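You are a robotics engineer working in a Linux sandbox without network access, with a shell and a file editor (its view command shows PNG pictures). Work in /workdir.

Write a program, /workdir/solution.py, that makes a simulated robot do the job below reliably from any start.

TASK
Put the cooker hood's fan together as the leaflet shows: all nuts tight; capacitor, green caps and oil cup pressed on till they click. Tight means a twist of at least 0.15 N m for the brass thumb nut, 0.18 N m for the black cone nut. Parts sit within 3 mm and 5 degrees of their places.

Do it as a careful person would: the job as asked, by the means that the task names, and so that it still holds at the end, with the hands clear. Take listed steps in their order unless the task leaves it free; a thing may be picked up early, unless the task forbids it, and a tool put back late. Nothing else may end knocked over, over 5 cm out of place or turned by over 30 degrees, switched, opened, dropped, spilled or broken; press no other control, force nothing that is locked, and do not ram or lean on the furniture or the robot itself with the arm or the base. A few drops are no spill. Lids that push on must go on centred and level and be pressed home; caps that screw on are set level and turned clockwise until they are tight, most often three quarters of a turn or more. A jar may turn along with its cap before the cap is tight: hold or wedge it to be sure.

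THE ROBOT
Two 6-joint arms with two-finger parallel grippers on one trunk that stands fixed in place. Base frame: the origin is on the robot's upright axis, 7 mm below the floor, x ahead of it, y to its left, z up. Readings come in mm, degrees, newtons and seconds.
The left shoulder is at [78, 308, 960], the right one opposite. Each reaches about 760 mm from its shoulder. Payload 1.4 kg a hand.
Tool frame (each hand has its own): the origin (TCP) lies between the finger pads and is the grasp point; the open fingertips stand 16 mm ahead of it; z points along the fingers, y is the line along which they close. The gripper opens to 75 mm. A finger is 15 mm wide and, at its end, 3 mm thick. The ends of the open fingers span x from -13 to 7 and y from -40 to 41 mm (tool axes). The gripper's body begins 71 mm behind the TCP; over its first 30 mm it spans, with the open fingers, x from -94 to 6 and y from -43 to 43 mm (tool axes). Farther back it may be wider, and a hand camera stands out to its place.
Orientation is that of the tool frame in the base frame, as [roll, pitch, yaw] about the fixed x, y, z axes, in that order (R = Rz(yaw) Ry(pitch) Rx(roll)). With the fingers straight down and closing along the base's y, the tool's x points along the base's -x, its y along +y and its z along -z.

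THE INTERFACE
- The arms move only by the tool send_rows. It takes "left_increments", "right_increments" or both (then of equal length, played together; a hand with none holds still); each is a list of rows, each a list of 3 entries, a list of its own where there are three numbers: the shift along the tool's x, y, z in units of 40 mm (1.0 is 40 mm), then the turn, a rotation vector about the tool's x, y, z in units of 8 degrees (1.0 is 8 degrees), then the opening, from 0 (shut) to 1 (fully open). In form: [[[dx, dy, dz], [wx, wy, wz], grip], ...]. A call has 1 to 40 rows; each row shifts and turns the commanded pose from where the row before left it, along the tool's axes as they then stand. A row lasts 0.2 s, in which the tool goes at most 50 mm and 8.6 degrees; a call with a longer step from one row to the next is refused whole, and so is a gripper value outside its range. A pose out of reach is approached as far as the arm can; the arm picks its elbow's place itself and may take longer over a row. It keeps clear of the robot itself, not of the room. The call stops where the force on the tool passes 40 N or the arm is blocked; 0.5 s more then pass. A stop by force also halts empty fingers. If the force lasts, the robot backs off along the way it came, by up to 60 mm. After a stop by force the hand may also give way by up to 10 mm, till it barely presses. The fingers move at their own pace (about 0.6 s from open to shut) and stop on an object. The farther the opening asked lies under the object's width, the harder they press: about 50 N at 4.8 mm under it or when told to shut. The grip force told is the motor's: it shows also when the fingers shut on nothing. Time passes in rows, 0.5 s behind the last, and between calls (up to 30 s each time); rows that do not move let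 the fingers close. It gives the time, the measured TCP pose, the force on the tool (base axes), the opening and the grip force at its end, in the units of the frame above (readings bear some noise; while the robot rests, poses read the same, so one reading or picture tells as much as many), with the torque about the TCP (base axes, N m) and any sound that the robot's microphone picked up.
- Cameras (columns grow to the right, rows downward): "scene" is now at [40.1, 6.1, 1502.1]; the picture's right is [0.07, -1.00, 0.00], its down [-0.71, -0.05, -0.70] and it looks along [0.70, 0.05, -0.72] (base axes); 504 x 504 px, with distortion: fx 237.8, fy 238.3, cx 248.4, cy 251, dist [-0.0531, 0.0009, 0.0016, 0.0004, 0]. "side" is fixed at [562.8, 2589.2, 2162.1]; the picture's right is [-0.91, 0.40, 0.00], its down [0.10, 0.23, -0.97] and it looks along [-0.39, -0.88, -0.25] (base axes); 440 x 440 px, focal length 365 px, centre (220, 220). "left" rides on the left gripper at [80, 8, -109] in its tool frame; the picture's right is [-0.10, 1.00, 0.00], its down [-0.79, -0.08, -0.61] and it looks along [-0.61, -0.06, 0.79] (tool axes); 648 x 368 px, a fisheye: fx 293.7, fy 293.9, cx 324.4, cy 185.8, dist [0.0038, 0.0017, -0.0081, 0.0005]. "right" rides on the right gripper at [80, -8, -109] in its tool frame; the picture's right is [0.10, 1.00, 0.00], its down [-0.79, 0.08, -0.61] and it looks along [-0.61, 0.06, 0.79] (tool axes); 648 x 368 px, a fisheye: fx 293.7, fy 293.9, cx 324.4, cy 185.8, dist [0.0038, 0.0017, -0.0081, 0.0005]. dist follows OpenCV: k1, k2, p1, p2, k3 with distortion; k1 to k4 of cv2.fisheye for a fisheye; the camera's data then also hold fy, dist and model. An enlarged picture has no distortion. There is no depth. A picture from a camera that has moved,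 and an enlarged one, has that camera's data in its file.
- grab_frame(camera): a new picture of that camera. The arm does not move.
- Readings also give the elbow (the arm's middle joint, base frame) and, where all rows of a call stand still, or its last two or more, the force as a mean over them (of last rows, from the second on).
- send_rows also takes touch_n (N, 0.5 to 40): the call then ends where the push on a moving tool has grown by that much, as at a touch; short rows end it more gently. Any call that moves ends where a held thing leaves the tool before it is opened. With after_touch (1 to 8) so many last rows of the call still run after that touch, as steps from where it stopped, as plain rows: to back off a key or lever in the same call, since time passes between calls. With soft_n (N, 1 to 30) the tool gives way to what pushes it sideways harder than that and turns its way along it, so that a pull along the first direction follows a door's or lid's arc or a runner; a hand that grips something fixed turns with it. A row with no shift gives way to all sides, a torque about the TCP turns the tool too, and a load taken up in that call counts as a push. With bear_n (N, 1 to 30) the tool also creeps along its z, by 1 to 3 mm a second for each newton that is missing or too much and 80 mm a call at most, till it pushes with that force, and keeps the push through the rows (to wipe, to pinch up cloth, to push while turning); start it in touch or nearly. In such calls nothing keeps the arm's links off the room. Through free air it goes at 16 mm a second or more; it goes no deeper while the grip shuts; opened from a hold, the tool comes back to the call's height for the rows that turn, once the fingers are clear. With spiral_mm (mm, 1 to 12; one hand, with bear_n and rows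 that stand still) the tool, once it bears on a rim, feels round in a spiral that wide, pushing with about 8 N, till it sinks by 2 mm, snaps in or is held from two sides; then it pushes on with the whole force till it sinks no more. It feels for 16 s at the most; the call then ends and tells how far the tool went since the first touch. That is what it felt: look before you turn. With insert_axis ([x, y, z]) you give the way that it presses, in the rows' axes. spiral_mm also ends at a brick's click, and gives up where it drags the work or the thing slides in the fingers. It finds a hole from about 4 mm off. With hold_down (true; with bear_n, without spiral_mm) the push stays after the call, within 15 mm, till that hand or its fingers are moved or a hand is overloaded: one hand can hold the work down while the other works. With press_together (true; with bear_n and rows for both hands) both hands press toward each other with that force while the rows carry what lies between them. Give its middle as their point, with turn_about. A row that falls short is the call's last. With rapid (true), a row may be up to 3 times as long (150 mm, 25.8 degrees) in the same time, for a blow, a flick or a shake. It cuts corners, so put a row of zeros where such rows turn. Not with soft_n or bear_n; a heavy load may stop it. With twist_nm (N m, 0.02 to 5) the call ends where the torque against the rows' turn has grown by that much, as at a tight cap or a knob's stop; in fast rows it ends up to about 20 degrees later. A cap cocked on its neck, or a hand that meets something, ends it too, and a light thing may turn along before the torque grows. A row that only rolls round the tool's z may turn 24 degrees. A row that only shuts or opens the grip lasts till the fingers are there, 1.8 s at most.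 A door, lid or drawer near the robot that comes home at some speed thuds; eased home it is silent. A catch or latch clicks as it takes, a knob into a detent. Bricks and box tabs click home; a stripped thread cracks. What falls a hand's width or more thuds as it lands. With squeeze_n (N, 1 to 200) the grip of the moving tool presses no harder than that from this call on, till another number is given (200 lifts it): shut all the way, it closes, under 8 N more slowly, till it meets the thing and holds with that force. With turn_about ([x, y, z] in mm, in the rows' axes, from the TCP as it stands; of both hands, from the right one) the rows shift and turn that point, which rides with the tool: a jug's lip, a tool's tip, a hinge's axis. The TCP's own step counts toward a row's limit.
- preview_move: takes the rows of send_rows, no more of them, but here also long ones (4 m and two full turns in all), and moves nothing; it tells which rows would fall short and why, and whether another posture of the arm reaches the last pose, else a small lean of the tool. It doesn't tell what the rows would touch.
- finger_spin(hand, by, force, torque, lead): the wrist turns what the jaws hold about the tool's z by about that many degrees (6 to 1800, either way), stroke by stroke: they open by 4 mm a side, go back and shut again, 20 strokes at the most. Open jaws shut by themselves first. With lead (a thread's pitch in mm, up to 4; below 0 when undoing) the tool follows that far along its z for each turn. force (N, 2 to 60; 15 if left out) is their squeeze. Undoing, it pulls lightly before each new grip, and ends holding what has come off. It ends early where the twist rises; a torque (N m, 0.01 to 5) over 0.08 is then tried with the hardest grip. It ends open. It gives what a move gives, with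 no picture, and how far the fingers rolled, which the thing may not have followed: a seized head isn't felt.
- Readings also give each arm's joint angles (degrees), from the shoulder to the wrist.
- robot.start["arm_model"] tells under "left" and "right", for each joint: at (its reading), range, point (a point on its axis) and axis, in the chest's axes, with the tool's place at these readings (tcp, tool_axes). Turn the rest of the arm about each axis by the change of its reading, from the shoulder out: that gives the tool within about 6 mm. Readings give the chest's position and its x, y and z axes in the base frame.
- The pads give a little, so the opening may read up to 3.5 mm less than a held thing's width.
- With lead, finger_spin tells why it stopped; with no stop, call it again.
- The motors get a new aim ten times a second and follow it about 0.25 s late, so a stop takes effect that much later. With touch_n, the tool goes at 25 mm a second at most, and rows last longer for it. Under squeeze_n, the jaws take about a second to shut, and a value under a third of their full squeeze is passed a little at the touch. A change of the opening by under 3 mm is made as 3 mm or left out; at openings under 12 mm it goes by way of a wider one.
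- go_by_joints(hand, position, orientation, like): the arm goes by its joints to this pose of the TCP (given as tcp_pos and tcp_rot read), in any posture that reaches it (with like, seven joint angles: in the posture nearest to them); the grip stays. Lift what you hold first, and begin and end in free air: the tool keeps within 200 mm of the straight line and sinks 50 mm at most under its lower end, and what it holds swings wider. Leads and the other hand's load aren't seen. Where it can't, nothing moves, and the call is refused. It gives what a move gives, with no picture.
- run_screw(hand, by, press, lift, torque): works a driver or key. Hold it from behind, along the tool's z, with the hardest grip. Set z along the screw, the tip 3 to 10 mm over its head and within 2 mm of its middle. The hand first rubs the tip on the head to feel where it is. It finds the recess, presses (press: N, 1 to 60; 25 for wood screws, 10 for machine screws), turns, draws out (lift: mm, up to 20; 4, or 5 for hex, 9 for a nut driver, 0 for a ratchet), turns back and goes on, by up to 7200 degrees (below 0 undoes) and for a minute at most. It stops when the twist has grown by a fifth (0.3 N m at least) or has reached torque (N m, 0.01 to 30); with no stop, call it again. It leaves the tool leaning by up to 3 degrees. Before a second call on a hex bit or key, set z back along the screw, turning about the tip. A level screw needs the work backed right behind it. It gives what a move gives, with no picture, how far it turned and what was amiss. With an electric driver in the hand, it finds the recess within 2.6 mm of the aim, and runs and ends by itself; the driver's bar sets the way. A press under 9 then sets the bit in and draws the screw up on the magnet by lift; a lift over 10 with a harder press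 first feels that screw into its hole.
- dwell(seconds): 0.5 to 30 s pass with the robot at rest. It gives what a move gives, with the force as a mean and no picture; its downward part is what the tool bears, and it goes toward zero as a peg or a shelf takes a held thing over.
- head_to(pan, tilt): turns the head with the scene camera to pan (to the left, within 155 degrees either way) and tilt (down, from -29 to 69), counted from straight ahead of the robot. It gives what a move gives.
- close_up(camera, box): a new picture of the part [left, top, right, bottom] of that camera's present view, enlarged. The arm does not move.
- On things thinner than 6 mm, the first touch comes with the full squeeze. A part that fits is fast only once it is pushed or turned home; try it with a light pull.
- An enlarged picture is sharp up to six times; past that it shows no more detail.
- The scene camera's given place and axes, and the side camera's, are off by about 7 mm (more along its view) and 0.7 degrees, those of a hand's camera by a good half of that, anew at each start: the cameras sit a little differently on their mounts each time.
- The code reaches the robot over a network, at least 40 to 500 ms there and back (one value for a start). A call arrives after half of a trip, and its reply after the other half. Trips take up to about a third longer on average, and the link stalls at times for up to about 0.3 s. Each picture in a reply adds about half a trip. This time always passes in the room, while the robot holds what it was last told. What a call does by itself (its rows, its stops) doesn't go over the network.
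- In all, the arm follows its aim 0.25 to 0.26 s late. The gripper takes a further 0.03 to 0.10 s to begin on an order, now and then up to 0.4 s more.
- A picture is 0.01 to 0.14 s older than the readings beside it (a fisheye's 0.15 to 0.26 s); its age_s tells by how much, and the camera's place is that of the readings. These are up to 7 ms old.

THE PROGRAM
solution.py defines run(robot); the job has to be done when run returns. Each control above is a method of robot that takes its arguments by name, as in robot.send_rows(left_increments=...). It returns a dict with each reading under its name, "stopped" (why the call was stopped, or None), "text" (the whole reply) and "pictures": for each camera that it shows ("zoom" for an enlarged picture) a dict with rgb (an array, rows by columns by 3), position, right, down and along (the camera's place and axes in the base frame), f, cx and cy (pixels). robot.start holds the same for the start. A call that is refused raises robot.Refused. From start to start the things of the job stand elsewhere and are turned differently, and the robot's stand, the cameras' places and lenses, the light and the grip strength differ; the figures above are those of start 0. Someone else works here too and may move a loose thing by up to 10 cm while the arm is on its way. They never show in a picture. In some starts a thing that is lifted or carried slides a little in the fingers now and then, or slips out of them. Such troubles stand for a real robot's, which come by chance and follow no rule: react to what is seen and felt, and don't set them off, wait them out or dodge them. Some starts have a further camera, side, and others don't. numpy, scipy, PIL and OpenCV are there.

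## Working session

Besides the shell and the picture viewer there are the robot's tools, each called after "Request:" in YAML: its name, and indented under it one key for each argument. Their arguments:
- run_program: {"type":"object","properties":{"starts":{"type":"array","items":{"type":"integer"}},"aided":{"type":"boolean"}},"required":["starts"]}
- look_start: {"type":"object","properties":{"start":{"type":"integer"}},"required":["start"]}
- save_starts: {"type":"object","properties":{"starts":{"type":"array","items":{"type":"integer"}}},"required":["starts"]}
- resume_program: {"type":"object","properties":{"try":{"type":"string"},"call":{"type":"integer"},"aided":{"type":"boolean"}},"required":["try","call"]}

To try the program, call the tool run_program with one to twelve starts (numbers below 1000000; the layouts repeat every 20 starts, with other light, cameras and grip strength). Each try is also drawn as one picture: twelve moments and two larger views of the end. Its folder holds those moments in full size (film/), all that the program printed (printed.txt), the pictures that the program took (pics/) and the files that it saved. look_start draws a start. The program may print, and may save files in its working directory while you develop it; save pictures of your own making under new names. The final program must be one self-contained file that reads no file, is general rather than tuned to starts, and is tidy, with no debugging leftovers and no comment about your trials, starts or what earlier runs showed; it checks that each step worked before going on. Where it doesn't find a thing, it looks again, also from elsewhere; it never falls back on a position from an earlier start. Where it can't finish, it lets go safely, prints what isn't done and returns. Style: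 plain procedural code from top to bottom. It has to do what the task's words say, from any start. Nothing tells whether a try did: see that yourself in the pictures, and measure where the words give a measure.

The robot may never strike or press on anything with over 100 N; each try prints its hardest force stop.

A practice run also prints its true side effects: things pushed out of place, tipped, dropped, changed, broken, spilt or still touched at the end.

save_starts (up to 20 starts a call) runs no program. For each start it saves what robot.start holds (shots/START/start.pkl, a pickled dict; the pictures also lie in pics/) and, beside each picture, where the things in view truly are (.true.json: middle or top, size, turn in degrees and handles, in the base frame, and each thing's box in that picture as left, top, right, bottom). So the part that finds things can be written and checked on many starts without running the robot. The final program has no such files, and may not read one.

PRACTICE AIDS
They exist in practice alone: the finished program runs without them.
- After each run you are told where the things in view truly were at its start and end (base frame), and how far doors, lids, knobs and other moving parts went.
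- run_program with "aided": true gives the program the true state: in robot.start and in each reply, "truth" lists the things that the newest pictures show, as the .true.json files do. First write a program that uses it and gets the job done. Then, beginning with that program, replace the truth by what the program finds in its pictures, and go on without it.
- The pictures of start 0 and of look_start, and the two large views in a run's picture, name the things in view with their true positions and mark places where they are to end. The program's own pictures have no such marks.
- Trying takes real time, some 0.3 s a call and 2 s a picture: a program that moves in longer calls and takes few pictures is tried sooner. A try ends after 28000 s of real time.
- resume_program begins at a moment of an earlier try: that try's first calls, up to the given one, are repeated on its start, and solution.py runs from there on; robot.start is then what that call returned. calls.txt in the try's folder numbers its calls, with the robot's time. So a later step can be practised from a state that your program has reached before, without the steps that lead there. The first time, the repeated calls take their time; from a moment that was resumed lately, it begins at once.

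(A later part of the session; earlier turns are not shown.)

```bash
cd /workdir && cat src/m6_calibrate.py src/m7_find.py
```

```text
# -------------------------------------------- finding the plate, calibrating

GRID_STEP = 2.0
GRID = np.stack(np.meshgrid(np.arange(80, 900, GRID_STEP), np.arange(-760, 900, GRID_STEP), indexing='ij'), axis=-1)


def from_above(view, image, height):
    """An image that lies over this view, laid out on the grid at a height."""
    scale = len(image) / len(view['rgb'])
    lens = np.diag([view['focal'] * scale, view['focal'] * scale, 1])
    lens[:2, 2] = (view['centre'] + 0.5) * scale - 0.5
    plane = np.array([[0, GRID_STEP, GRID[0, 0, 0]], [GRID_STEP, 0, GRID[0, 0, 1]], [0, 0, height], [0, 0, 1]])
    warp = lens @ invert(view['camera'])[:3] @ plane
    rows, columns = GRID.shape[:2]
    ahead = np.arange(rows)[:, None] * warp[2, 1] > -warp[2, 2] - np.arange(columns) * warp[2, 0]
    return ahead * cv2.warpPerspective(image.astype(np.float32), warp, (columns, rows),
                                       flags=cv2.INTER_LINEAR | cv2.WARP_INVERSE_MAP)


def disc(radius):
    return cv2.getStructuringElement(cv2.MORPH_ELLIPSE, (2 * radius + 1, 2 * radius + 1))


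def spot_plate(view):
    """Tries the plate's shape on each grey square of the picture."""
    eye = view['camera'][:3, 3]
    height = shoulder(view['hand'])[2] - 210
    grey = (from_above(view, likeness(view, 'grey'), height) > 0.25).astype(np.uint8)
    grey = cv2.morphologyEx(cv2.morphologyEx(grey, cv2.MORPH_CLOSE, disc(3)), cv2.MORPH_OPEN, disc(10))
    model, doubt, guesses = model_of('plate'), spread(15, 15, 15, 5, 5, 5), []
    for contour in cv2.findContours(grey, cv2.RETR_EXTERNAL, cv2.CHAIN_APPROX_SIMPLE)[0]:
        (column, row), sides, angle = cv2.minAreaRect(contour)
        if not 150 < GRID_STEP * min(sides) <= GRID_STEP * max(sides) < 330:
            continue
        middle = np.r_[GRID[0, 0] + GRID_STEP * np.array([row, column]), height]
        for yaw, skew, scale in itertools.product((0, 90, 180, 270), (-3, 0, 3), (0.9, 0.95, 1, 1.05, 1.1)):
            guess = pose(rot_z(yaw + skew - angle), eye + (middle - eye) * scale - PLATE_SLAB[2] * UP)
            guesses.append(align(view, model, guess, doubt))
    guesses.sort(key=lambda guess: -guess[1])
    fits = [fit(view, model, guess, doubt, start=guess, widths=(10, 7, 5, 4, 3, 2, 1.4, 1)) for guess, _ in guesses[:6]]
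    return max(fits, key=lambda found: found['score'], default={'score': 0.0})


def sight_plate(view, sway):
    """Fits the plate freely, from a camera whose roll is unsure by sway degrees."""
    model, expected, camera = model_of('plate'), WORLD['plate']['pose'], view['camera']
    doubt = spread(*[6 * sway] * 3, 4, 4, 4)
    guesses = [align(view, model, shifted(turned_about(expected, camera[:3, 3], rotation_of(camera[:3, 2] * roll)),
                                          camera[:3, 2] * depth), doubt)
               for roll in np.arange(1 - sway, sway, 2) for depth in np.arange(2 - sway, sway, 3) * 4]
    guesses.sort(key=lambda guess: -guess[1])
    fits = [fit(view, model, guess, spread(20, 20, 20, 5, 5, 5), start=guess, widths=(8, 5, 3.5, 2.5, 1.5, 1)[first:])
            for guess, _ in guesses[:3] for first in (0, 3)]
    return max(fits, key=lambda found: found['score'])


def adjust_calibration(sights):
    """Solves for both arms' errors and the plate's place from all sights of the plate."""
    hands = list(SIDE)
    plate, middle = WORLD['plate']['pose'], pose(np.eye(3), SHAPES['plate']['centre'])
    values = np.r_[np.ravel([ARM[hand]['calibration'] for hand in hands]), plate[:3, 3], heading(plate[:3, 0])]
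    guess = np.r_[np.ravel([CALIBRATION_GUESS] * 2), values[48:]]
    trust = np.diag(1 / np.square(np.r_[np.ravel([CALIBRATION_SIGMA] * 2), [500] * 4]))

    def miss(values, hand, q, seen):
        calibration = values[:48].reshape(2, 4, 6)[hands.index(hand)]
        camera = true_tool(hand, calibration, q) @ camera_mount(hand, calibration)
        error = difference(camera @ seen @ middle, pose(rot_z(values[51]), values[48:51]) @ middle)
        return error / (0.4, 0.4, 0.4, 0.09, 0.09, 0.09)

    for turn in range(4):
        firmness, pull = trust.copy(), trust @ (guess - values)
        for sight in sights:
            error = miss(values, *sight)
            used = np.r_[24 * hands.index(sight[0]) + np.arange(24), 48:52]
            slopes = np.zeros((6, 52))
            slopes[:, used] = np.array([miss(values + step, *sight) - error for step in 0.05 * np.eye(52)[used]]).T * 20
            weight = 1 / (1 + error @ error / 30) if turn > 1 else 1
            firmness += weight * slopes.T @ slopes
            pull -= weight * slopes.T @ error
        values = values + np.linalg.solve(firmness, pull)
    DEV['cal'] = np.array([length(miss(values, *sight)) for sight in sights]), np.sqrt(np.linalg.inv(firmness).diagonal())[[12, 13, 14, 36, 37, 38]]  #DEV
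    for hand, calibration in zip(hands, values[:48].reshape(2, 4, 6)):
        ARM[hand]['calibration'] = calibration
    WORLD['plate']['pose'] = pose(rot_z(values[51]), values[48:51])
    WORLD['table'] = values[50]


def swing_to(hand, q):
    """A move high over the table, for when nothing is known of what stands on it."""
    follow(hand, paced(hand, [ARM[hand]['q'], np.array(q, float)], 42))


def first_sight_of_plate():
    for slew, wrist, hand in itertools.product((30, 8, 52, -15), (68, 55, 82), SIDE):
        swing_to(OTHER[hand], HOME)
        swing_to(hand, [slew, -15, 100, wrist, 90, 0])
        view = take_view(hand, FISHEYE_CENTRE, 184)
        found = spot_plate(view)
        note('spot plate', hand, view['n'], found['score'])  #DEV
        if found['score'] > 0.55:
            show(view, 'first', (model_of('plate'), found['pose']))  #DEV
            WORLD['plate']['pose'] = found['pose']
            return hand, view['q'], invert(view['camera']) @ found['pose']
    raise RuntimeError('the back plate was not found')


def is_lofty(hand, q):
    """Whether the hand stays over the tallest part, short of the leaflet and away from the other hand."""
    corners = apply(tool_at(hand, q), np.vstack([BODY_CORNERS, (0, 0, FINGER_TIP)]))
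    return (corners[:, 2].min() > WORLD['table'] + 175 and corners[:, 0].max() < WORLD['plate']['pose'][0, 3] + 60
            and corners[:, 0].min() > 110 and -110 < (SIDE[hand] * corners[:, 1]).min()
            and np.abs(corners[:, 1]).max() < 540)


def calibrate():
    """Looks at the plate from many postures to learn where the hands and cameras really are."""
    sights = [first_sight_of_plate()]
    adjust_calibration(sights)
    for hand in (sights[0][0], OTHER[sights[0][0]]):
        swing_to(OTHER[hand], HOME)
        visited = []
        for _ in range(18):
            known = sum(sight[0] == hand for sight in sights)
            if known == 11:
                break
            options = viewpoints(hand, apply(WORLD['plate']['pose'], 35 * UP), 290, 520, 120, 28 if known > 1 else 5)
            options.sort(key=lambda q: -min([length((q - old) * (2, 1, 1, 1, 1.3, 0.8)) for old in visited],
                                            default=-abs(q[5]) - abs(q[4] - 90)))
            goal = next((q for q in options if q[2] > 48 and is_lofty(hand, q)
                         and tool_at(hand, (q + ARM[hand]['q']) / 2)[2, 3] > WORLD['table'] + 190), None)
            if goal is None:
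                continue
            visited.append(goal)
            swing_to(hand, goal)
            view = photograph(hand, apply(WORLD['plate']['pose'], 45 * UP), 165 if known > 1 else 210)
            found = sight_plate(view, 7 if known == 0 else 5 if known < 4 else 3)
            note('sight', hand, view['n'], found['score'], goal, difference(found['pose'], WORLD['plate']['pose']))  #DEV
            show(view, 'sight %.2f' % found['score'], (model_of('plate'), found['pose']))  #DEV
            if found['score'] > 0.5:
                sights.append((hand, view['q'], invert(view['camera']) @ found['pose']))
                adjust_calibration(sights)
        if known < 6:
            raise RuntimeError('the %s arm could not be calibrated' % hand)
    DEV['sights'] = sights  #DEV
    note('calibrated', *DEV['cal'], '\n', ARM['left']['calibration'].ravel(), '\n', ARM['right']['calibration'].ravel(), WORLD['plate']['pose'][:3, 3])  #DEV
# ------------------------------------------------------------ finding parts

# For each kind: how many there are, its colour, and the height and radius of its coloured patch.
LOOKS = {'housing': (1, 'slate', 100, 78), 'motor': (1, 'blue', 20, 26), 'impeller': (1, 'grey', 15, 62),
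         'grease guard': (1, 'grey', 14, 52), 'oil cup': (1, 'brown', 15, 23), 'capacitor': (1, 'grey', 9, 18),
         'cone nut': (1, 'black', 13, 14), 'spacer': (1, 'white', 8, 9), 'thumb nut': (3, 'brass', 11, 11),
         'rubber mount': (3, 'red', 7, 10), 'green cap': (3, 'green', 9, 8)}
BIG_KINDS = ('housing', 'motor', 'impeller', 'grease guard')
YAW_PERIOD = {'housing': 360, 'motor': 120, 'capacitor': 180}    # all other parts are round
TUBE_BORES = {'rubber mount': 3.5, 'spacer': 4.4}     # their two ends differ by a countersink alone


def share_of(views, colour, *heights):
    """For each cell of the grid, the share of the views that see this colour there."""
    total, weights = 0, 1e-7
    for view in views:
        eye, image = view['camera'][:3, 3], likeness(view, colour)
        nearness = 1 / (np.square(GRID[:, :1, 0] - eye[0]) + np.square(GRID[:1, :, 1] - eye[1]) + 200 ** 2)
        total += nearness * np.min([from_above(view, image, height) for height in heights], axis=0)
        weights += nearness * from_above(view, view['free'][::2, ::2], heights[0])
    return total / weights


def span_of(values, least):
    """The range that these coordinates of a filled rectangle cover."""
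    edges = np.arange(values.min() - 4, values.max() + 5)
    counts = np.convolve(np.histogram(values, edges)[0], np.ones(3), 'same')
    full = np.flatnonzero(counts > least * np.percentile(counts, 80))
    return edges[full[0]] + 0.5, edges[full[-1]] + 0.5


def map_table(views):
    """Finds the mats, the table's near edge and the foot of the leaflet."""
    table = WORLD['table']
    cells = np.dstack([GRID, np.full(GRID.shape[:2], table)])
    wood = share_of(views, 'wood', table)
    patches = []
    for colour in ('yellow', 'orange'):
        mask = share_of(views, colour, table + MAT_HEIGHT, table + 3) > 0.15 + 0.5 * wood
        _, labels, stats, _ = cv2.connectedComponentsWithStats(cv2.morphologyEx(np.uint8(mask), cv2.MORPH_OPEN, disc(2)))
        if len(stats) < 2:
            raise RuntimeError('the %s mat was not found' % colour)
        patches.append(cells[labels == 1 + stats[1:, cv2.CC_STAT_AREA].argmax()])
    yaw = (cv2.minAreaRect(np.vstack(patches)[:, :2].astype(np.float32))[2] + 45) % 90 - 45
    bench = pose(rot_z(yaw), WORLD['plate']['pose'][:3, 3])
    spans = np.array([[span_of(values, 0.23) for values in apply(invert(bench), patch).T[:2]] for patch in patches])
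    WORLD['mats'] = [(bench @ pose(np.eye(3), np.r_[span.mean(axis=1), 0]), np.r_[np.ptp(span, axis=1) / 2, MAT_HEIGHT])
                     for span in spans]
    right, left = spans[:, 1].min(), spans[:, 1].max()
    depth, across, _ = apply(invert(bench), cells[wood > 0.35]).T
    edge = span_of(depth[(depth < 0) & (np.abs(across) < 140)], 0.4)[0]
    depth, across, _ = apply(invert(bench), cells[share_of(views, 'grey', table) > 0.35]).T
    feet = [np.percentile(np.r_[depth[(depth > 160) & (np.abs(across - y) < 20)], 330], 3) for y in (-80, 0, 80)]
    foot = np.polyfit((-80, 0, 80), feet, 1)
    ends = span_of(np.r_[across[(np.abs(depth - np.polyval(foot, across) - 35) < 20) & (np.abs(across) < 260)], 0], 0.5)
    leaflet = [(np.polyval(foot, y) + 0.2 * z, y, z) for y in np.linspace(*ends, 24) for z in range(0, 280, 15)]
    sides = [(x, y, z) for x in range(-300, 300, 20) for y in (left + 240, right - 270) for z in range(0, 100, 20)]
    WORLD.update(bench=bench, edge=edge, right=right, left=left, foot=foot, leaflet=np.mean(ends),
                 walls=apply(bench, leaflet + sides))
    note('table', yaw, spans.ravel(), WORLD['mats'][0][1], WORLD['mats'][1][1], edge, foot, np.array(ends))  #DEV


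def on_bench(point, inset):
    """Whether a point lies in the working area, by this much."""
    depth, across, _ = apply(invert(WORLD['bench']), point)
    far = np.polyval(WORLD['foot'], across) + (-22 if abs(across - WORLD['leaflet']) < 260 else 70)
    return (WORLD['edge'] + inset < depth < far - inset
            and WORLD['right'] - 170 + inset < across < WORLD['left'] + 170 - inset)


def levels_near(point, radius):
    """The heights of the table, the mats or the plate within a radius of a point."""
    points = point + radius * np.vstack([circle(2, 1), np.zeros(3)])
    heights = np.zeros(len(points))
    for frame, corner in slabs():
        heights[(np.abs(apply(invert(frame), points)) < corner)[:, :2].all(axis=1)] = corner[2]
    return WORLD['table'] + np.unique(heights)


def resting_turns(kind, leaning):
    """The ways in which a part may stand or lie, and also lean if it is at a mat's edge."""
    if kind in BIG_KINDS:
        yaws = [rot_z(yaw) for yaw in range(0, YAW_PERIOD.get(kind, 1), 6)]
        return yaws + [rot_z(yaw) @ rot_x(tilt) @ rot_z(-yaw)
                       for tilt, step in ((6, 45), (11, 20)) for yaw in range(0, 360, step) if leaning]
    if kind == 'capacitor':
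        tilts = [(0, 0), (90, 0)] + [(72, 0), (108, 0), (90, 18), (90, -18)] * leaning
        return [rot_z(yaw) @ rot_y(pitch) @ rot_x(roll) for yaw in range(0, 180, 10) for roll, pitch in tilts]
    rings = [(0, 360), (90, 22.5), (180, 360)] + [(14, 60), (28, 45), (152, 45), (166, 60)] * leaning
    return [rot_z(yaw) @ rot_x(tilt) for tilt, step in rings for yaw in np.arange(0, 360, step)
            if tilt < 90 or kind not in TUBE_BORES or tilt + yaw / 180 < 91]


def resting_height(kind, turn):
    """How high a part's middle is over what it rests on."""
    return -((SHAPES[kind]['skin'] - SHAPES[kind]['centre']) @ turn[2]).min()


def has_its_colour(view, kind, frame, blockers):
    """Whether enough of a part would show at this pose, and the picture has its colour there."""
    shape = SHAPES[kind]
    points = apply(frame, 0.2 * shape['centre'] + 0.8 * shape['skin'])
    shown = ~is_hidden(view, points, blockers)
    columns, rows = (project(view, points[shown]) // 2).astype(int).T
    return shown.mean() > 0.3 and likeness(view, LOOKS[kind][1])[rows, columns].mean() > 0.04


def with_neck_tried(view, kind, found, blockers):
    """A lying thumb nut's head fits either way round, so this tries its neck on the other side too."""
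    if kind != 'thumb nut' or abs(found['pose'][2, 2]) > 0.7:
        return found
    frame = found['pose'] @ turned_about(np.eye(4), 12.5 * UP, rot_x(180))
    other = fit(view, model_of(kind), frame, spread(1.5, 1.5, 1, 3, 3, 8), blockers, frame, (7, 4, 2.5, 1.5, 1))
    return max(found, other, key=lambda item: item['support'])


def locate(view, kind, middle, sway, blockers):
    """Finds how a part lies whose middle is within some sway mm of this point."""
    model, centre, eye = model_of(kind), SHAPES[kind]['centre'], view['camera'][:3, 3]
    size = SHAPES[kind]['size'] * view['focal'] / length(middle - eye)
    widths = [width for width in (7, 5, 3.5, 2.5, 1.7, 1.2, 1) if width < max(2, size / 12)]
    levels = levels_near(middle, SHAPES[kind]['size'] + sway)
    lean = 4 if kind in BIG_KINDS else 12
    cases = [(level, False, spread(sway, sway, 1, 0.6, 0.6, 12)) for level in levels]
    cases.append((levels[0], True, spread(sway, sway, 3, lean, lean, 12)))
    fits = []
    for level, leaning, doubt in cases:
        guesses = []
        for turn in resting_turns(kind, leaning):
            point = eye + (middle - eye) * (level + resting_height(kind, turn) - eye[2]) / (middle - eye)[2]
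            guesses.append(align(view, model, pose(turn, point - turn @ centre), doubt, blockers))
        for guess, _ in sorted(guesses, key=lambda guess: -guess[1])[:4]:
            found = fit(view, model, guess, doubt, blockers, guess, widths)
            beneath = levels_near(apply(found['pose'], centre), SHAPES[kind]['girth'] + 3 if leaning else 2)
            likely = len(beneath) > 1 if leaning else level in beneath
            fits.append((found['support'] * (0.92 if leaning else 1) * (1 if likely else 0.7), found))
    found = with_neck_tried(view, kind, max(fits, key=lambda item: item[0])[1], blockers)
    others = []
    if kind == 'housing':       # one lug may have been taken for another
        frames = [found['pose'] @ pose(rot_z(a - b)) for a, b in itertools.permutations(POST_ANGLES, 2)]
        others = [fit(view, model, frame, found['doubt'] + spread(1, 1, 1, 0.5, 0.5, 3), blockers, frame, widths)
                  for frame in frames + [found['pose']]]
    elif kind in BIG_KINDS and found['score'] < 0.66:       # or one ring for another
        turns = [rot_z(yaw) @ rot_x(tilt) @ rot_z(-yaw) for tilt in (4, 9) for yaw in range(0, 360, 45)]
        others = [fit(view, model, turned_about(found['pose'], apply(found['pose'], centre), turn),
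                      spread(3, 3, 3, 4, 4, 4), blockers, widths=widths) for turn in turns]
    return max([found] + others, key=lambda other: other['support'])


def clear_views(views, point, radius, blockers):
    """The views that show a ball in space best, the nearest first."""
    ball = point + radius * np.vstack([np.eye(3), -np.eye(3)[:2], np.zeros(3)])
    return sorted([view for view in views if is_free(view, project(view, ball)).sum() > 2],
                  key=lambda view: length(point - view['camera'][:3, 3]) + 150 * is_hidden(view, ball, blockers).sum())


def is_on_motor_arm(point, part):
    return part['kind'] == 'motor' and np.hypot(*(apply(pose_of(part), SHAPES['motor']['skin']) - point).T[:2]).min() < 9.5


def is_taken(point):
    """Whether a known part lies there."""
    if point[2] > WORLD['table'] + 60 and levels_near(point, 2)[-1] > WORLD['table'] + 60:
        return not 16 < length((point - middle_of(WORLD['plate']))[:2]) < 56
    return any(length((point - middle_of(part))[:2]) < LOOKS[part['kind']][3] + 4 or is_on_motor_arm(point, part)
               for part in things(WORLD['plate']))


def candidates(views, kind):
    """Places where a patch of this kind's colour and size shows, the clearest first."""
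    _, colour, height, radius = LOOKS[kind]
    kernels = [disc(round(radius * scale / GRID_STEP)) for scale in (1, 1.8)]
    least = 0.025 if kind == 'oil cup' else 0.07        # the ground shows through the cup
    places = []
    for level in WORLD['table'] + np.array([6] + [IMPELLER_SLAB[2]] * (kind == 'cone nut') * len(fitted('impeller'))):
        share = share_of(views, colour, level + height).astype(np.float32)
        inner, outer = [cv2.filter2D(share, -1, kernel / kernel.sum()) for kernel in kernels]
        evidence = inner - (1.2 if colour == 'grey' else 1) * outer
        peaks = evidence >= np.maximum(cv2.dilate(evidence, np.ones((radius + 1,) * 2, np.uint8)), least)
        for strength, cell in zip(evidence[peaks], GRID[peaks]):
            point = np.r_[cell, level + height]
            if on_bench(point, 0) and abs(levels_near(point, 2)[-1] - level) < 10 and not is_taken(point):
                places.append((strength, point))
    return sorted(places, key=lambda place: -place[0])


def examine(views, kind, point):
    """Fits a part at a candidate's place in the best view, and scores it in the next ones too."""
    blockers = [(SHAPES[thing['kind']], pose_of(thing)) for thing in things() if thing['kind'] in BIG_KINDS]
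    views = clear_views(views, point, LOOKS[kind][3], blockers)[:3]
    if not views:
        return None, 0.0
    middle = np.r_[point[:2], WORLD['table'] + 8 + SHAPES[kind]['centre'][2]] if kind in BIG_KINDS else point
    sway = 3 + LOOKS[kind][3] / 6
    found = locate(views[0], kind, middle, sway, blockers)
    if kind in BIG_KINDS and found['score'] < 0.6:
        middle = apply(locate(views[0], kind, middle, 2.2 * sway, blockers)['pose'], SHAPES[kind]['centre'])
        found = max(found, locate(views[0], kind, middle, sway / 2, blockers), key=lambda other: other['support'])
    scores = [found['score']]
    coloured = has_its_colour(views[0], kind, found['pose'], blockers)
    for view in views[1:]:
        found = fit(view, model_of(kind), found['pose'], found['doubt'] + spread(1.5, 1.5, 1.5, 1, 1, 1), blockers,
                    widths=(2.5, 1.5, 1))
        scores.append(found['score'])
    for view in views:
        view.pop('gradients', None)
    DEV['examined'] = views[-1], scores  #DEV
    return {'kind': kind, 'pose': found['pose']}, coloured * np.mean(scores)


def least_score(kind):
    """The share of a part's edges that must show for it to count as seen."""
    return {'thumb nut': 0.41, 'cone nut': 0.45, 'spacer': 0.62}.get(kind, 0.5) - 0.04 * min(WORLD['slack'], 1.5)


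def find_parts(views, kind):
    """Adds the parts of a kind that are not yet known and that these views show."""
    missing = LOOKS[kind][0] - sum(part['kind'] == kind for part in WORLD['parts'])
    if not missing:
        return
    finds = []
    for rank, (strength, point) in enumerate(candidates(views, kind)[:missing + 7]):
        if rank > missing + 1 and sum(worth > 0.95 for worth, _ in finds) >= missing:
            break
        part, score = examine(views, kind, point)
        note('candidate', kind, point.round(), strength, score, part and tilt_of(part['pose']))  #DEV
        if score > least_score(kind) - 0.05 and score + strength > 0.6:
            finds.append((score + strength, part))
    for _, part in sorted(finds, key=lambda find: -find[0]):
        if missing and not is_taken(part['pose'][:3, 3]):
            WORLD['parts'].append(part)
            missing -= 1


def survey(roll):
    """Pictures of the table from high above, with the wrists rolled sideways by this much."""
    plate, views = WORLD['plate']['pose'][:3, 3], []
    for hand in ('right', 'left'):
        if not park():
            raise RuntimeError('an arm has no clear way back')
        ends = [-SIDE[hand] * heading(point - shoulder(hand)) for point in (plate, (400, plate[1] + SIDE[hand] * 500, 0))]
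        for reach, count in (((-25, 112, 82), 3), ((10, 75, 82), 4), ((38, 44, 82), 4)):
            for slew in np.linspace(*ends, count):
                swing_to(hand, [slew + 0.8 * roll, *reach, 90 + roll, 0])
                views.append(take_view(hand, (FISHEYE_CENTRE[0], 0), 150))
            ends.reverse()
    return views


def take_stock(views):
    for kind in LOOKS:
        find_parts(views, kind)


def go_and_look(hand, point, distance, *but, face=UP):
    """Brings the hand's camera to a clear view of a point, from about this far and not edge-on to a face."""
    points, blockers = obstacles(), blockers_for(hand, *but)

    def cost(q):
        line = apply(tool_at(hand, q), CAMERA_MOUNT[hand][:3, 3]) - point
        return (length(line) + 300 * hidden_share(hand, tool_at(hand, q), point, 12, blockers)
                + 150 * (abs(unit(line) @ face) < 0.32) + 2 * abs(angle_between(line, UP) - 38) + 0.3 * abs(q[5]))

    options = [q for q in viewpoints(hand, point, distance, distance + 170, 40)
               if clearance(hand, tool_at(hand, q), 75, points) > 24]
    return any(travel(hand, q) for q in sorted(options, key=cost)[:3])


def read_label(view, frame):
    """Turns a capacitor's frame so that its top is the end that the print lies nearer to, if the print shows."""
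    slant = unit(apply(invert(frame), view['camera'][:3, 3]) - SHAPES['capacitor']['centre'])[1]
    if abs(slant) < 0.22:
        return frame
    x, z = np.meshgrid(*[np.arange(-14.5, 14.6, 0.25)] * 2)
    pixels = project(view, apply(frame, np.dstack([x, np.full(x.shape, 9 * np.sign(slant)), z + 17])))
    image = cv2.remap(view['rgb'].mean(axis=2), pixels.astype(np.float32), None, cv2.INTER_LINEAR)
    ink = cv2.morphologyEx(cv2.GaussianBlur(image, (0, 0), 1.5), cv2.MORPH_TOPHAT, disc(9))
    ink = ink >= 0.5 * np.percentile(ink, 97)
    offset = np.array([x[ink].mean(), z[ink].mean()])
    note('label', offset, ink.mean())  #DEV
    quarter = round(math.degrees(math.atan2(*offset)) / 90)
    return frame @ turned_about(np.eye(4), SHAPES['capacitor']['centre'], rot_y(90 * quarter))


def read_ends(view, part, frame):
    """Turns a tube's frame so that its foot is the countersunk end, going by this look and the earlier ones."""
    centre = SHAPES[part['kind']]['centre']
    evidence = part.get('evidence', 0.01) * frame[:3, 2] @ part['pose'][:3, 2]
    slant = unit(apply(invert(frame), view['camera'][:3, 3]) - centre)[2]
    radii = TUBE_BORES[part['kind']] + np.array([[0.55], [1.8], [2.55]])
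    pixels = project(view, apply(frame, circle(10, 1)[:, None] * radii + (1 + np.sign(slant)) * centre))
    pixels = pixels[is_free(view, pixels).all(axis=1)].astype(np.float32)
    if len(pixels) > 30 and abs(slant) > 0.18:
        image = np.log(cv2.GaussianBlur(view['rgb'].mean(axis=2), (0, 0), 1.2) + 8)
        inner, outer = np.abs(np.diff(cv2.remap(image, pixels, None, cv2.INTER_LINEAR))).mean(axis=0)
        evidence -= np.sign(slant) * (inner - outer - 0.12)
        note('ends', inner, outer, slant, evidence); DEV['ends'] = inner, outer, slant  #DEV
    part['evidence'] = abs(evidence)
    return frame if evidence >= 0 else frame @ turned_about(np.eye(4), centre, rot_x(180))


def inspect(part):
    """Takes a close look at how a loose part lies, and tells whether it is still there."""
    kind, middle = part['kind'], middle_of(part)
    size = SHAPES[kind]['size']
    hands = sorted(SIDE, key=lambda hand: reach_to(hand, part))
    face = part['pose'][:3, 1] if kind == 'capacitor' else UP
    hand = next((hand for hand in hands if go_and_look(hand, middle, 150 + 1.5 * size, part, face=face)), hands[0])
    view, blockers = photograph(hand, middle, 1.1 * size + 22), blockers_for(hand, part)
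    found = locate(view, kind, middle, 5, blockers)
    if kind == 'capacitor':
        frame = read_label(view, found['pose'])
        found = fit(view, model_of(kind), frame, found['doubt'] + spread(1, 1, 0.5, 1, 1, 1), blockers, frame, (7, 4, 2, 1))
    note('inspect', kind, hand, view['n'], found['score'], tilt_of(found['pose']), middle_of({'kind': kind, 'pose': found['pose']}) - middle)  #DEV
    show(view, 'inspect %.2f' % found['score'], (model_of(kind), found['pose'], blockers))  #DEV
    if found['score'] > least_score(kind) and has_its_colour(view, kind, found['pose'], blockers):
        part['pose'] = read_ends(view, part, found['pose']) if kind in TUBE_BORES else found['pose']
        part['doubt'] = found['doubt']
        return True
    WORLD['surprise'] = middle
    look_again(hand, part)
    return False


def look_again(hand, part):
    """Forgets where a part was, and looks for it round that place."""
    kind, middle = part['kind'], middle_of(part)
    size, views = SHAPES[kind]['size'], []
    WORLD['parts'] = [other for other in WORLD['parts'] if other is not part]
    known = len(loose(kind))
    for offsets in ([(0, -50), (0, 0), (0, 50)], [(-80, 50), (-80, -50), (80, -50), (80, 50)]):
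        for offset in offsets:
            point = np.r_[middle[:2] + offset, WORLD['table']]
            go_and_look(hand, point, 320 + size / 2)
            views.append(photograph(hand, point, 180 + size))
        take_stock(views)
        if len(loose(kind)) > known:
            break


def review():
    """After a hand has met or seen something unexpected, checks that the big parts near it are where they were."""
    point = WORLD['surprise']
    for kind in BIG_KINDS:
        for part in loose(kind):
            if point is not None and length((middle_of(part) - point)[:2]) < SHAPES[kind]['girth'] + 200:
                inspect(part)
    WORLD['surprise'] = None
```

View /workdir/runs/055_start236/film.png

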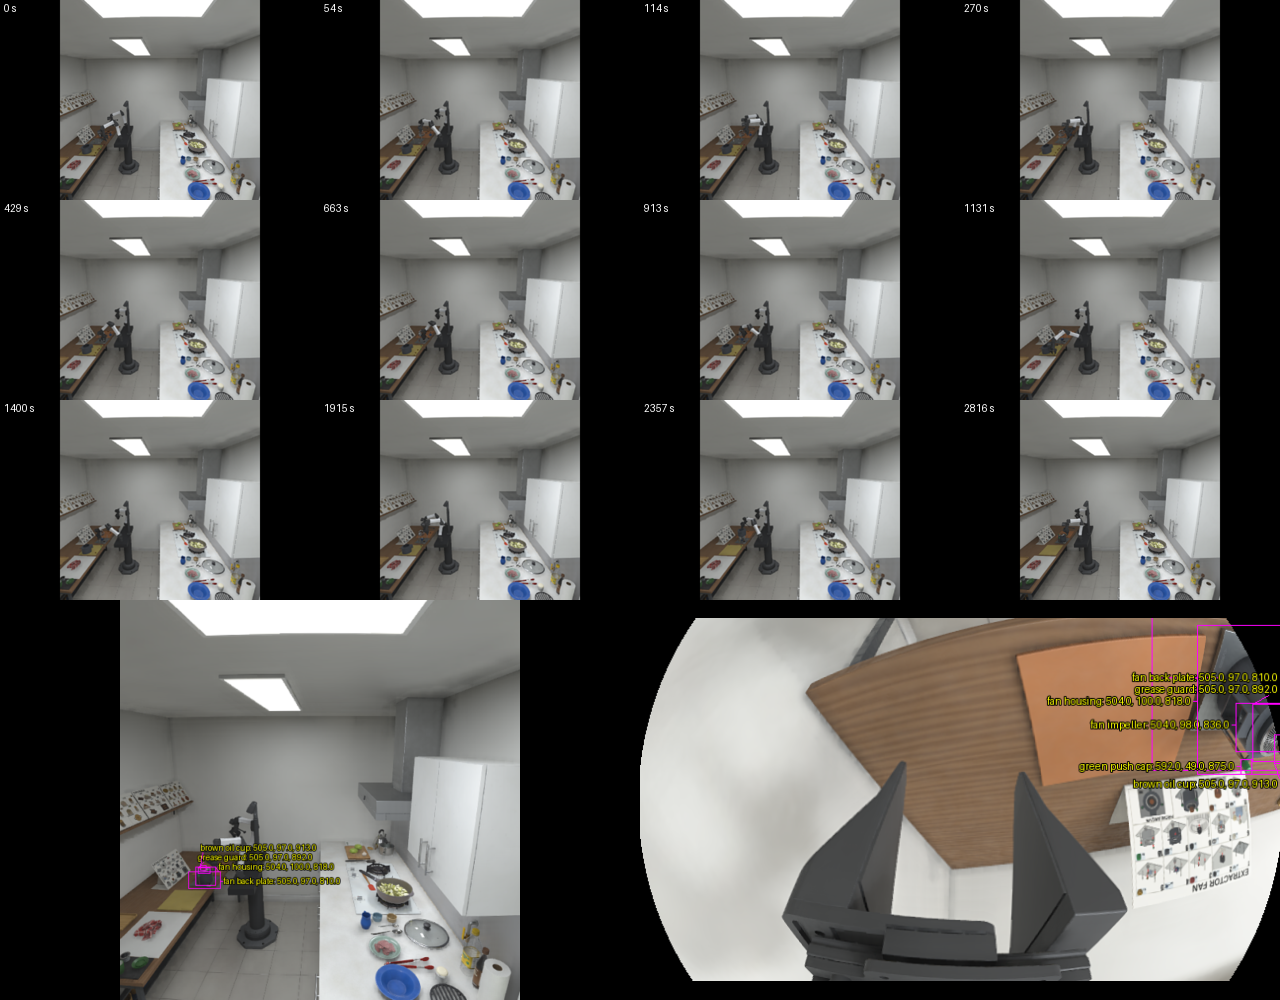

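```bash
cd /workdir && cat src/m8_handle.py
```

```text
# ------------------------------------------------------ picking and setting down

# For each kind: the width that is gripped, the height of the pads on the part,
# the least height of the fingertips, and the squeeze in newtons.
GRIPS = {'capacitor': (18, 20, 14, 200), 'rubber mount': (20, 6, 2, 12), 'motor': (52, 18, 9, 200),
         'thumb nut': (22, 12.5, 4, 200), 'spacer': (18, 6, 2, 30), 'impeller': (24, 11, 6.6, 200),
         'cone nut': (27.5, 8, 2, 200), 'housing': (3, 116, 111.6, 200), 'green cap': (16, 9, 2.5, 30),
         'grease guard': (36, 35, 31.1, 200), 'oil cup': (46, 13, 4, 30)}
COLLAR_RADIUS = 51.5
AZIMUTHS = range(0, 360, 15)
UPRIGHT_TILTS = (12, 18, 6, 24, 0, 30, 36, 42, 48, 54, -12, -24, -36)


def is_endwise(kind, grasp):
    """A grasp is its azimuth, its tilt and a side: of the housing's collar, or of another part's two ends."""
    return kind != 'housing' and grasp[2] != 0


def facing(kind, grasp):
    return rot_z(grasp[0]) @ rot_x(90 * grasp[2] * is_endwise(kind, grasp))


def grasp_pose(kind, grasp):
    """The tool's pose in the part's frame."""
    _, tilt, side = grasp
    _, height, floor, _ = GRIPS[kind]
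    axes = facing(kind, grasp) @ rot_y(-tilt) @ FINGERS_DOWN
    if is_endwise(kind, grasp):
        return pose(axes, SHAPES[kind]['centre'] - axes @ PAD)
    tips = 6 * abs(axes[2, 2]) + 6.3 * abs(axes[2, 0])
    if abs(tilt) < 70:
        height = max(height, floor + tips)
    elif abs(tilt) > 110:
        height = min(height, SHAPES[kind]['height'] - 2 - tips)
    return pose(axes, height * UP + side * COLLAR_RADIUS * axes[:, 1] - axes @ PAD)


def grip_width(kind, grasp):
    if is_endwise(kind, grasp):
        return SHAPES[kind]['height']
    return 32 if kind == 'capacitor' and grasp[0] % 180 else GRIPS[kind][0]


def open_width(kind, grasp):
    return grip_width(kind, grasp) + (20 if kind == 'housing' else 12)


def posture_cost(hand, tools, width, points, least=3.5):
    """How awkward these poses of the tool are, or None where one is out of reach or touches something."""
    joints = list(itertools.takewhile(lambda q: q is not None, (joints_for(hand, tool, 1) for tool in tools)))
    if len(joints) < len(tools):
        return None
    if min(clearance(hand, tool, width, points) for tool in tools) < least:
        return None
    gap = min(gap_to_hand(apply(invert(tool), points), width + 4) for tool in tools)
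    return 1.5 * max(0, 10 - min(map(room_in_joints, joints))) + 2 * max(0, 8 - gap) + 0.04 * abs(joints[0][5])


def levelled(part):
    """A round part's frame, spun about its axis so that its y is level."""
    frame = part['pose']
    if part['kind'] in YAW_PERIOD or abs(frame[2, 2]) > 0.997:
        return frame
    return frame @ pose(rot_z(heading(frame[2])))


def picking_pose(kind, frame, grasp):
    """The tool's pose on a loose part, raised or shifted by what the fingertips need; None if that is too much."""
    tool = frame @ grasp_pose(kind, grasp)
    tips = np.vstack([finger_corners(width, side)[:12] for side in (1, -1)
                      for width in (grip_width(kind, grasp), open_width(kind, grasp))])
    by_curved_sides = kind != 'capacitor' and abs(frame[2, 2]) < 0.7 and not is_endwise(kind, grasp)
    highest = min(apply(tool, PAD)[2] + (-1 if by_curved_sides else 4.5), apply(frame, SHAPES[kind]['skin'])[:, 2].max() - 4)
    for rise in np.arange(0, max(highest - apply(tool, tips)[:, 2].min(), 0.1), 0.5):
        for aside in (0, 1, -1):
            moved = shifted(tool, rise * UP + aside * min(3 * rise, 3.5) * np.cross(tool[:3, 1], UP))
            if gap_to_ground(apply(moved, tips)) > 3.6 - WORLD['slack']:
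                return moved
    return None


def pick_cost(hand, kind, frame, grasp, points):
    nominal = frame @ grasp_pose(kind, grasp)
    if abs(nominal[2, 1]) > 0.45 or joints_for(hand, nominal) is None:
        return None
    if is_endwise(kind, grasp) and frame[2, :3] @ facing(kind, grasp)[:, 0] > -0.8:
        return None
    tool = picking_pose(kind, frame, grasp)
    failures = sum(length(difference(nominal, failed)) < 25 for failed in ARM[hand]['failed grasps'])
    if tool is None or failures > 1:
        return None
    tools = [shifted(tool, rise * UP) for rise in (0, 12, 28)]
    cost = posture_cost(hand, tools, open_width(kind, grasp), points, (2.3 if kind in BIG_KINDS else 3.5) - WORLD['slack'])
    return cost and (cost + 2 * length((tool - nominal)[:3, 3]) + 0.3 * abs(angle_between(tool[:3, 0], UP) - 102)
                     + 15 * abs(tool[2, 1]) + 10 * is_endwise(kind, grasp) + 25 * failures)


def grasps_of(kind, tilts):
    azimuths = range(0, 360, 90) if kind == 'capacitor' else AZIMUTHS
    sides = (1, -1) if kind == 'housing' else (0,)
    endwise = itertools.product((0, 90, 180, 270), [tilt for tilt in tilts if tilt > 0], (1, -1))
    return list(itertools.product(azimuths, tilts, sides)) + list(endwise) * (90 in tilts)


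def obstacles_round(part, frame, *but):
    """What a hand must keep clear of when it takes a part at frame. Of a big part, that is also the part itself."""
    return obstacles(*but, *[part] * (part['kind'] not in BIG_KINDS), near=frame[:3, 3])


def picks(hand, part, frame, tilts, *but):
    """The grasps with which this hand can take a part that lies at frame, the best first."""
    points = obstacles_round(part, frame, *but)
    costs = [(pick_cost(hand, part['kind'], frame, grasp, points), grasp) for grasp in grasps_of(part['kind'], tilts)]
    return sorted(item for item in costs if item[0] is not None)


def sight_part(hand, part, extra):
    """Refines a loose part's pose from where the hand is now; tells whether it is there."""
    kind = part['kind']
    view, blockers = photograph(hand, middle_of(part), SHAPES[kind]['size'] + 12), blockers_for(hand, part)
    found = fit(view, model_of(kind), part['pose'], part['doubt'] + extra, blockers, widths=(7, 4, 2.5, 1.5, 1))
    note('sight part', view['n'], found['score'], difference(found['pose'], part['pose']))  #DEV
    show(view, 'part %.2f' % found['score'], (model_of(kind), found['pose'], blockers))  #DEV
    if found['score'] < least_score(kind) - 0.08:
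        return False
    if with_neck_tried(view, kind, found, blockers)['support'] > 1.2 * found['support']:
        note('WRONG WAY ROUND')  #DEV
        return False
    part['pose'], part['doubt'] = found['pose'], found['doubt']
    return True


def in_base_axes(tool, doubt):
    axes = np.kron(np.eye(2), tool[:3, :3])
    return axes @ doubt @ axes.T


def sight_load(hand, view):
    """Measures how the part sits in the fingers, where it may have slid or turned."""
    arm = ARM[hand]
    tool, model = tool_now(hand), model_of(arm['part']['kind'])
    expected, blockers = tool @ arm['hold'], blockers_for(hand)[:-1]
    pivot = 0.5 if arm['part']['kind'] in SCREWED else 1.5
    play = in_base_axes(tool, spread(0.6, 0.4, 0.6, 0.6, pivot, 0.6))
    found = fit(view, model, expected, play, blockers, expected)
    if found['score'] < arm['sharpness'] - 0.08:
        doubt = in_base_axes(tool, spread(3, 0.5, 3, 2, 4 * pivot, 2))
        fits = []
        for drop, turn in itertools.product(np.arange(0, min(0.7 * model[0][0]['height'], 22), 7), (-16, -8, 0, 8, 16)):
            guess = turned_about(shifted(expected, -drop * UP), apply(tool, PAD), rotation_of(turn * tool[:3, 1]))
            other = fit(view, model, guess, doubt, blockers, widths=(9, 6, 4, 2.5, 1.5, 1))
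            fits.append((other['support'] * (0.92 if turn else 1), other))
        best = max(fits, key=lambda item: item[0])[1]
        found = best if best['score'] > found['score'] + 0.1 else found
    if arm['part']['kind'] == 'housing':        # its rings fit at any yaw
        frames = [found['pose'] @ pose(rot_z(yaw)) for yaw in (-8, -6, -4, -2, 2, 4, 6, 8)]
        best = max((fit(view, model, frame, play, blockers, frame) for frame in frames), key=lambda item: item['support'])
        if best['support'] > 1.08 * found['support']: note('YAW JUMP', difference(best['pose'], found['pose']))  #DEV
        found = best if best['support'] > 1.08 * found['support'] else found
    note('load', view['n'], found['score'], difference(invert(tool) @ found['pose'], arm['hold']))  #DEV
    arm['hold'], arm['sharpness'] = invert(tool) @ found['pose'], max(found['score'], arm['sharpness'] - 0.04)


def photograph_load(hand):
    shape, hold = load_of(hand)
    return photograph(hand, apply(tool_now(hand) @ hold, 0.4 * shape['centre']), 1.1 * shape['size'] + 16)


def is_holding(hand):
    """Whether the part is still between the fingers. If not, it is taken to lie below them."""
    arm, part = ARM[hand], ARM[hand]['part']
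    if part and abs(arm['width'] - arm['held_width']) > min(3.5, 0.6 * arm['held_width']):
        note('LOST', arm['part']['kind'], arm['width'], arm['held_width'])  #DEV
        let_go(hand, 12)
        lowest = apply(part['pose'], SHAPES[part['kind']]['skin'])[:, 2].min()
        part['pose'] = shifted(part['pose'], (levels_near(middle_of(part), 2)[-1] - lowest) * UP)
    return arm['part'] is not None


def close_on(hand, part, width, squeeze):
    """Shuts the jaws on a part, and tells whether they hold something of this width."""
    arm = ARM[hand]
    set_jaws(hand, 0, squeeze)
    note('closed', part['kind'], arm['width'], width)  #DEV
    if not max(0.6, width - 4.5) < arm['width'] < width + 2.5:
        set_jaws(hand, width + 12)
        return False
    hold = invert(tool_now(hand)) @ pose_of(part)
    arm.update(part=part, hold=hold, first_hold=hold, held_width=arm['width'], sharpness=0.75)
    return True


def let_go(hand, extra):
    arm = ARM[hand]
    part, arm['part'] = arm['part'], None
    part['pose'], part['doubt'] = tool_now(hand) @ arm['hold'], spread(1, 1, 1, 3, 3, 3)
    set_jaws(hand, arm['held_width'] + extra)


def rise(hand, height, speed=12):
    return glide(hand, shifted(tool_now(hand), height * UP), speed)


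def lift(hand, height):
    """Raises the load and tells whether it came along. How far the arm falls short tells a big part's weight."""
    part, goal = ARM[hand]['part'], shifted(tool_now(hand), height * UP)
    wanted = joints_for(hand, goal, -2.5)
    for _ in range(3):
        glide(hand, goal)
        if wanted is None or part['kind'] not in BIG_KINDS:
            break
        sag = sag_per_newton(hand, wanted)
        extra = sag @ (wanted - ARM[hand]['q']) / (sag @ sag)
        part['weight'] = min(max(part.get('weight', 0) + extra, 0), 10)
        note('weight', part['weight'], wanted - ARM[hand]['q'], sag)  #DEV
        if extra < 1.5:
            break
    return is_holding(hand)


def travel_above(hand, tool, height):
    """Takes the hand to this height over a pose, or to as much of it as the arm reaches."""
    postures = (joints_for(hand, shifted(tool, share * height * UP), -3) for share in (1, 0.7, 0.4))
    return travel(hand, next((q for q in postures if q is not None), None))


def reach_for(hand, part, grip):
    """Lowers the open fingers round a part, guided by eye; tells whether they got there."""
    goal = part['pose'] @ grip
    note('hover', difference(goal, tool_now(hand))[:3] @ goal[:3, 1], ARM[hand]['opening'])  #DEV
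    trim(hand, shifted(goal, (tool_now(hand) - goal)[2, 3] * UP), 2.2, 2)
    if not glide(hand, goal, 8):
        return False
    note('arrived', difference(goal, tool_now(hand))[:3] @ goal[:3, :3])  #DEV
    trim(hand, goal, 1)
    if not sight_part(hand, part, spread(1, 1, 0.3, 0.5, 0.5, 0.5)):
        return False
    trim(hand, part['pose'] @ grip, 0.8)
    note('at grasp', difference(part['pose'] @ grip, tool_now(hand)))  #DEV
    return is_near(hand, part['pose'] @ grip, 5)


def roomy_opening(hand, part, tool, least):
    """An opening of the jaws for reaching a part that is wider than the least, where its neighbours leave room."""
    tools, points = [shifted(tool, rise * UP) for rise in (0, 12, 28)], obstacles_round(part, part['pose'])
    widths = (width for width in (least + 14, least + 7) if width <= 75)
    return next((width for width in widths if posture_cost(hand, tools, width + 10, points) is not None), least)


def take_hold(hand, part, grasp):
    """Grips a part where it lies; tells whether the hand has it."""
    arm, kind = ARM[hand], part['kind']
    note('PICK', hand, kind, grasp, part['pose'][:3, 3])  #DEV
    tool = picking_pose(kind, part['pose'], grasp)
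    if tool is None:
        return False
    arm['opening'] = roomy_opening(hand, part, tool, open_width(kind, grasp))
    if not travel_above(hand, tool, 28):
        arm['failed grasps'].append(tool)
        return False
    grip = invert(part['pose']) @ tool
    if not sight_part(hand, part, spread(2, 2, 1, 1, 1, 1)):
        WORLD['surprise'] = middle_of(part)
        return False
    if reach_for(hand, part, grip) and close_on(hand, part, grip_width(kind, grasp), GRIPS[kind][3]):
        pads = apply(arm['hold'] @ grip, PAD)
        squared = turned_about(arm['hold'], pads, swing((arm['hold'] @ grip)[:3, 1], (0, 1, 0)))
        arm['hold'] = shifted(squared, (0, -pads[1], 0))
        view = photograph_load(hand)
        sight_load(hand, view)
        show(view, 'held', (model_of(kind), tool_now(hand) @ arm['hold']))  #DEV
        return True
    arm['failed grasps'].append(tool)
    WORLD['surprise'] = middle_of(part)
    rise(hand, 28)
    return False


def pick(hand, part, grasp):
    return take_hold(hand, part, grasp) and lift(hand, 28)


def is_over_plate(point):
    return np.abs(apply(invert(WORLD['plate']['pose']), point)[:2]).max() < PLATE_SLAB[0]


def free_spots(part, hands, central=False):
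    """Flat places with room for a part, those that suit these hands first: beside the plate's lane, or in it."""
    big, spare = part['kind'] in BIG_KINDS, 1 - WORLD['slack'] / 3.3
    girth = SHAPES[part['kind']]['girth' if big else 'size']
    foot = min(girth, 81)
    points = obstacles(part)
    needed = np.where(points[:, 2] > WORLD['table'] + 55, girth, foot)
    spots = []
    for depth in np.arange(WORLD['edge'], WORLD['foot'][1], 25):
        for across in np.arange(WORLD['right'] - 125, WORLD['left'], 25):
            spot = apply(WORLD['bench'], (depth, across, 0))
            if (is_over_plate(spot) or abs(across) < 130 + girth) != central or not on_bench(spot, foot + 45 * spare):
                continue
            room, level = (np.hypot(*(points - spot).T[:2]) - needed).min(), levels_near(spot, foot + 12)[-1]
            if room > 22 * spare and levels_near(spot, (foot + 12) * (0.4 + 0.6 * spare))[0] == level:
                strain = sum(abs(length((spot - shoulder(hand))[:2]) - 370) for hand in hands)
                spots.append((strain - 2 * min(room, 90), (*spot[:2], level)))
    chosen = []
    for _, spot in sorted(spots):
        if len(chosen) < 14 and all(math.dist(spot, other) > 45 for other in chosen):
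            chosen.append(np.array(spot))
    return chosen + [part['pose'][:3, 3]] * int(big and not central and tilt_of(part['pose']) < 1.5)


def setting_down(hand, part, grasp, quarters, spots, wanted):
    """Where a part in this grasp can be set down so that wanted holds: the tool's pose, or None.

    quarters is 0 for upright, 1 or -1 for on its side, and 2 or -2 for upside down.
    """
    kind = part['kind']
    tilt = grasp[1]
    exact = tilt - 90 * quarters
    pitches = [pitch for pitch in dict.fromkeys((exact, min(max(exact, -35), 46)))
               if abs(pitch - exact) < (3 if kind in BIG_KINDS else 14) and -46 < pitch < 70]
    if is_endwise(kind, grasp) and quarters != 1:
        return None
    grip, centre = grasp_pose(kind, grasp), SHAPES[kind]['centre']
    for spot, pitch in itertools.product(spots, pitches):
        points = obstacles(part, near=spot)
        for yaw in heading(spot - shoulder(hand)) + np.array([0, 25, -25, 50, -50, 75, -75, 100, -100]):
            released, resting = [rot_z(yaw) @ rot_y(angle) @ facing(kind, grasp).T for angle in (tilt - pitch, 90 * quarters)]
            tool = pose(released, spot + resting_height(kind, released) * UP - released @ centre) @ grip
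            frame = pose(resting, spot + resting_height(kind, resting) * UP - resting @ centre)
            cost = posture_cost(hand, [shifted(tool, height * UP) for height in (2.5, 30)], open_width(kind, grasp), points)
            if cost is not None and cost < 12 and wanted(frame):
                return tool @ invert(grip)
    return None


def room_below(hand, level):
    """How far the hand can sink till its load is at this level, or till it nears the ground itself."""
    arm, tool = ARM[hand], tool_now(hand)
    corners = np.vstack([BODY_CORNERS, finger_corners(arm['width'], 1), finger_corners(arm['width'], -1)])
    lowest = apply(tool @ arm['hold'], SHAPES[arm['part']['kind']]['skin'])[:, 2].min()
    return min(lowest - level, gap_to_ground(apply(tool, corners)) - 2.5)


def set_down(hand, frame):
    """Sets the held part down at frame and lets go of it, unless something is in the way."""
    arm = ARM[hand]
    note('SET DOWN', hand, frame[:3, 3], tilt_of(frame))  #DEV
    level = apply(frame, SHAPES[arm['part']['kind']]['skin'])[:, 2].min()
    tool, points = frame @ invert(arm['hold']), obstacles(near=frame[:3, 3])
    pivoted = angle_between(arm['hold'][:3, 2], arm['first_hold'][:3, 2]) > 12
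    if pivoted or posture_cost(hand, [shifted(tool, 6 * UP)], arm['width'], points, 1) is None:
        tool = frame @ invert(arm['first_hold'])
    if not (travel_above(hand, tool, 22) and is_holding(hand)):
        return
    sight_load(hand, photograph_load(hand))
    for _ in range(3):
        drop = room_below(hand, level)
        if drop < 4:
            trim(hand, shifted(tool_now(hand), -drop * UP), 0.6, 2)
            break
        rise(hand, 1 - drop, 6)
    note('down', room_below(hand, level))  #DEV
    if room_below(hand, level) < 14:
        let_go(hand, 12)
    else:
        WORLD['surprise'] = frame[:3, 3]
    rise(hand, 30)


def put_aside(hand, grasp):
    """Empties a hand: its part goes to a free spot, or else back to where it was taken from."""
    for attempt in range(4):
        if not is_holding(hand):
            return
        part = ARM[hand]['part']
        small = part['kind'] not in BIG_KINDS
        if small:
            review()
        spots = free_spots(part, [hand])[3 * attempt:]
        targets = (setting_down(hand, part, grasp, quarters, spots, lambda frame: True)
                   for quarters in (0, small * round(grasp[1] / 90)))
        set_down(hand, next((target for target in targets if target is not None), part['pose']))
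    if is_holding(hand):
        raise RuntimeError('there is no room to set the %s down' % ARM[hand]['part']['kind'])


def tilts_near(frame):
    return [tilt for tilt in range(-174, 181, 6) if abs(abs(tilt) - tilt_of(frame)) < 56]


def regrasp(part, placer, wanted, briefly=False):
    """Takes a part and sets it down nearer to upright, or else where it is easier to get at.

    If it is to stay there only briefly, that may be on or near the plate, which both hands reach.
    """
    frame = part['pose'] = levelled(part)
    lying = round(tilt_of(frame) / 90)
    options = {hand: picks(hand, part, frame, tilts_near(frame)) for hand in SIDE}

    def can_go_on(at):
        tilts = ((12, 24), (48, 54, -48, -42), (144, 138, -138, -132))[round(tilt_of(at) / 90)]
        return any(picks(hand, part, at, tilts) for hand in SIDE)

    aims = [(0, wanted, False)] + [(0, wanted, True)] * briefly
    aims += [(turns, can_go_on, False) for turns in range(lying + 1) if lying]
    aims += [(lying, lambda at: length((at - frame)[:2, 3]) > 40, False)]
    for turns, suits, central in aims:
        for hand in sorted(SIDE, key=lambda hand: options[hand][:1] or [(999,)]):
            spots = free_spots(part, {hand, placer}, central) if options[hand] else []
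            best = {grasp[1:]: (cost, grasp) for cost, grasp in reversed(options[hand])}
            for _, grasp in sorted(best.values()):
                target = setting_down(hand, part, grasp, turns if grasp[1] > 0 else -turns, spots, suits)
                if target is not None:
                    if pick(hand, part, grasp):
                        set_down(hand, target)
                        put_aside(hand, grasp)
                    return True
    note('NO REGRASP', part['kind'], {hand: len(options[hand]) for hand in SIDE})  #DEV
    return False


def move_away(part):
    nearer = min(SIDE, key=lambda hand: reach_to(hand, part))
    return not inspect(part) or regrasp(part, nearer, lambda at: length((at - part['pose'])[:2, 3]) > 90)


def make_room_for(part):
    """Moves a loose neighbour, if possible the one that keeps most grasps off a part."""
    frame = levelled(part)

    def grasps_without(*others):
        return sum(len(picks(hand, part, frame, tilts_near(frame), *others)) for hand in SIDE)

    def distance(other):
        return length(middle_of(other) - middle_of(part)) - SHAPES[other['kind']]['girth']

    others = sorted([other for other in loose() if other is not part and distance(other) < 170], key=distance)
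    if grasps_without(*others) > grasps_without():
        any(map(move_away, sorted(others, key=grasps_without, reverse=True)))
```

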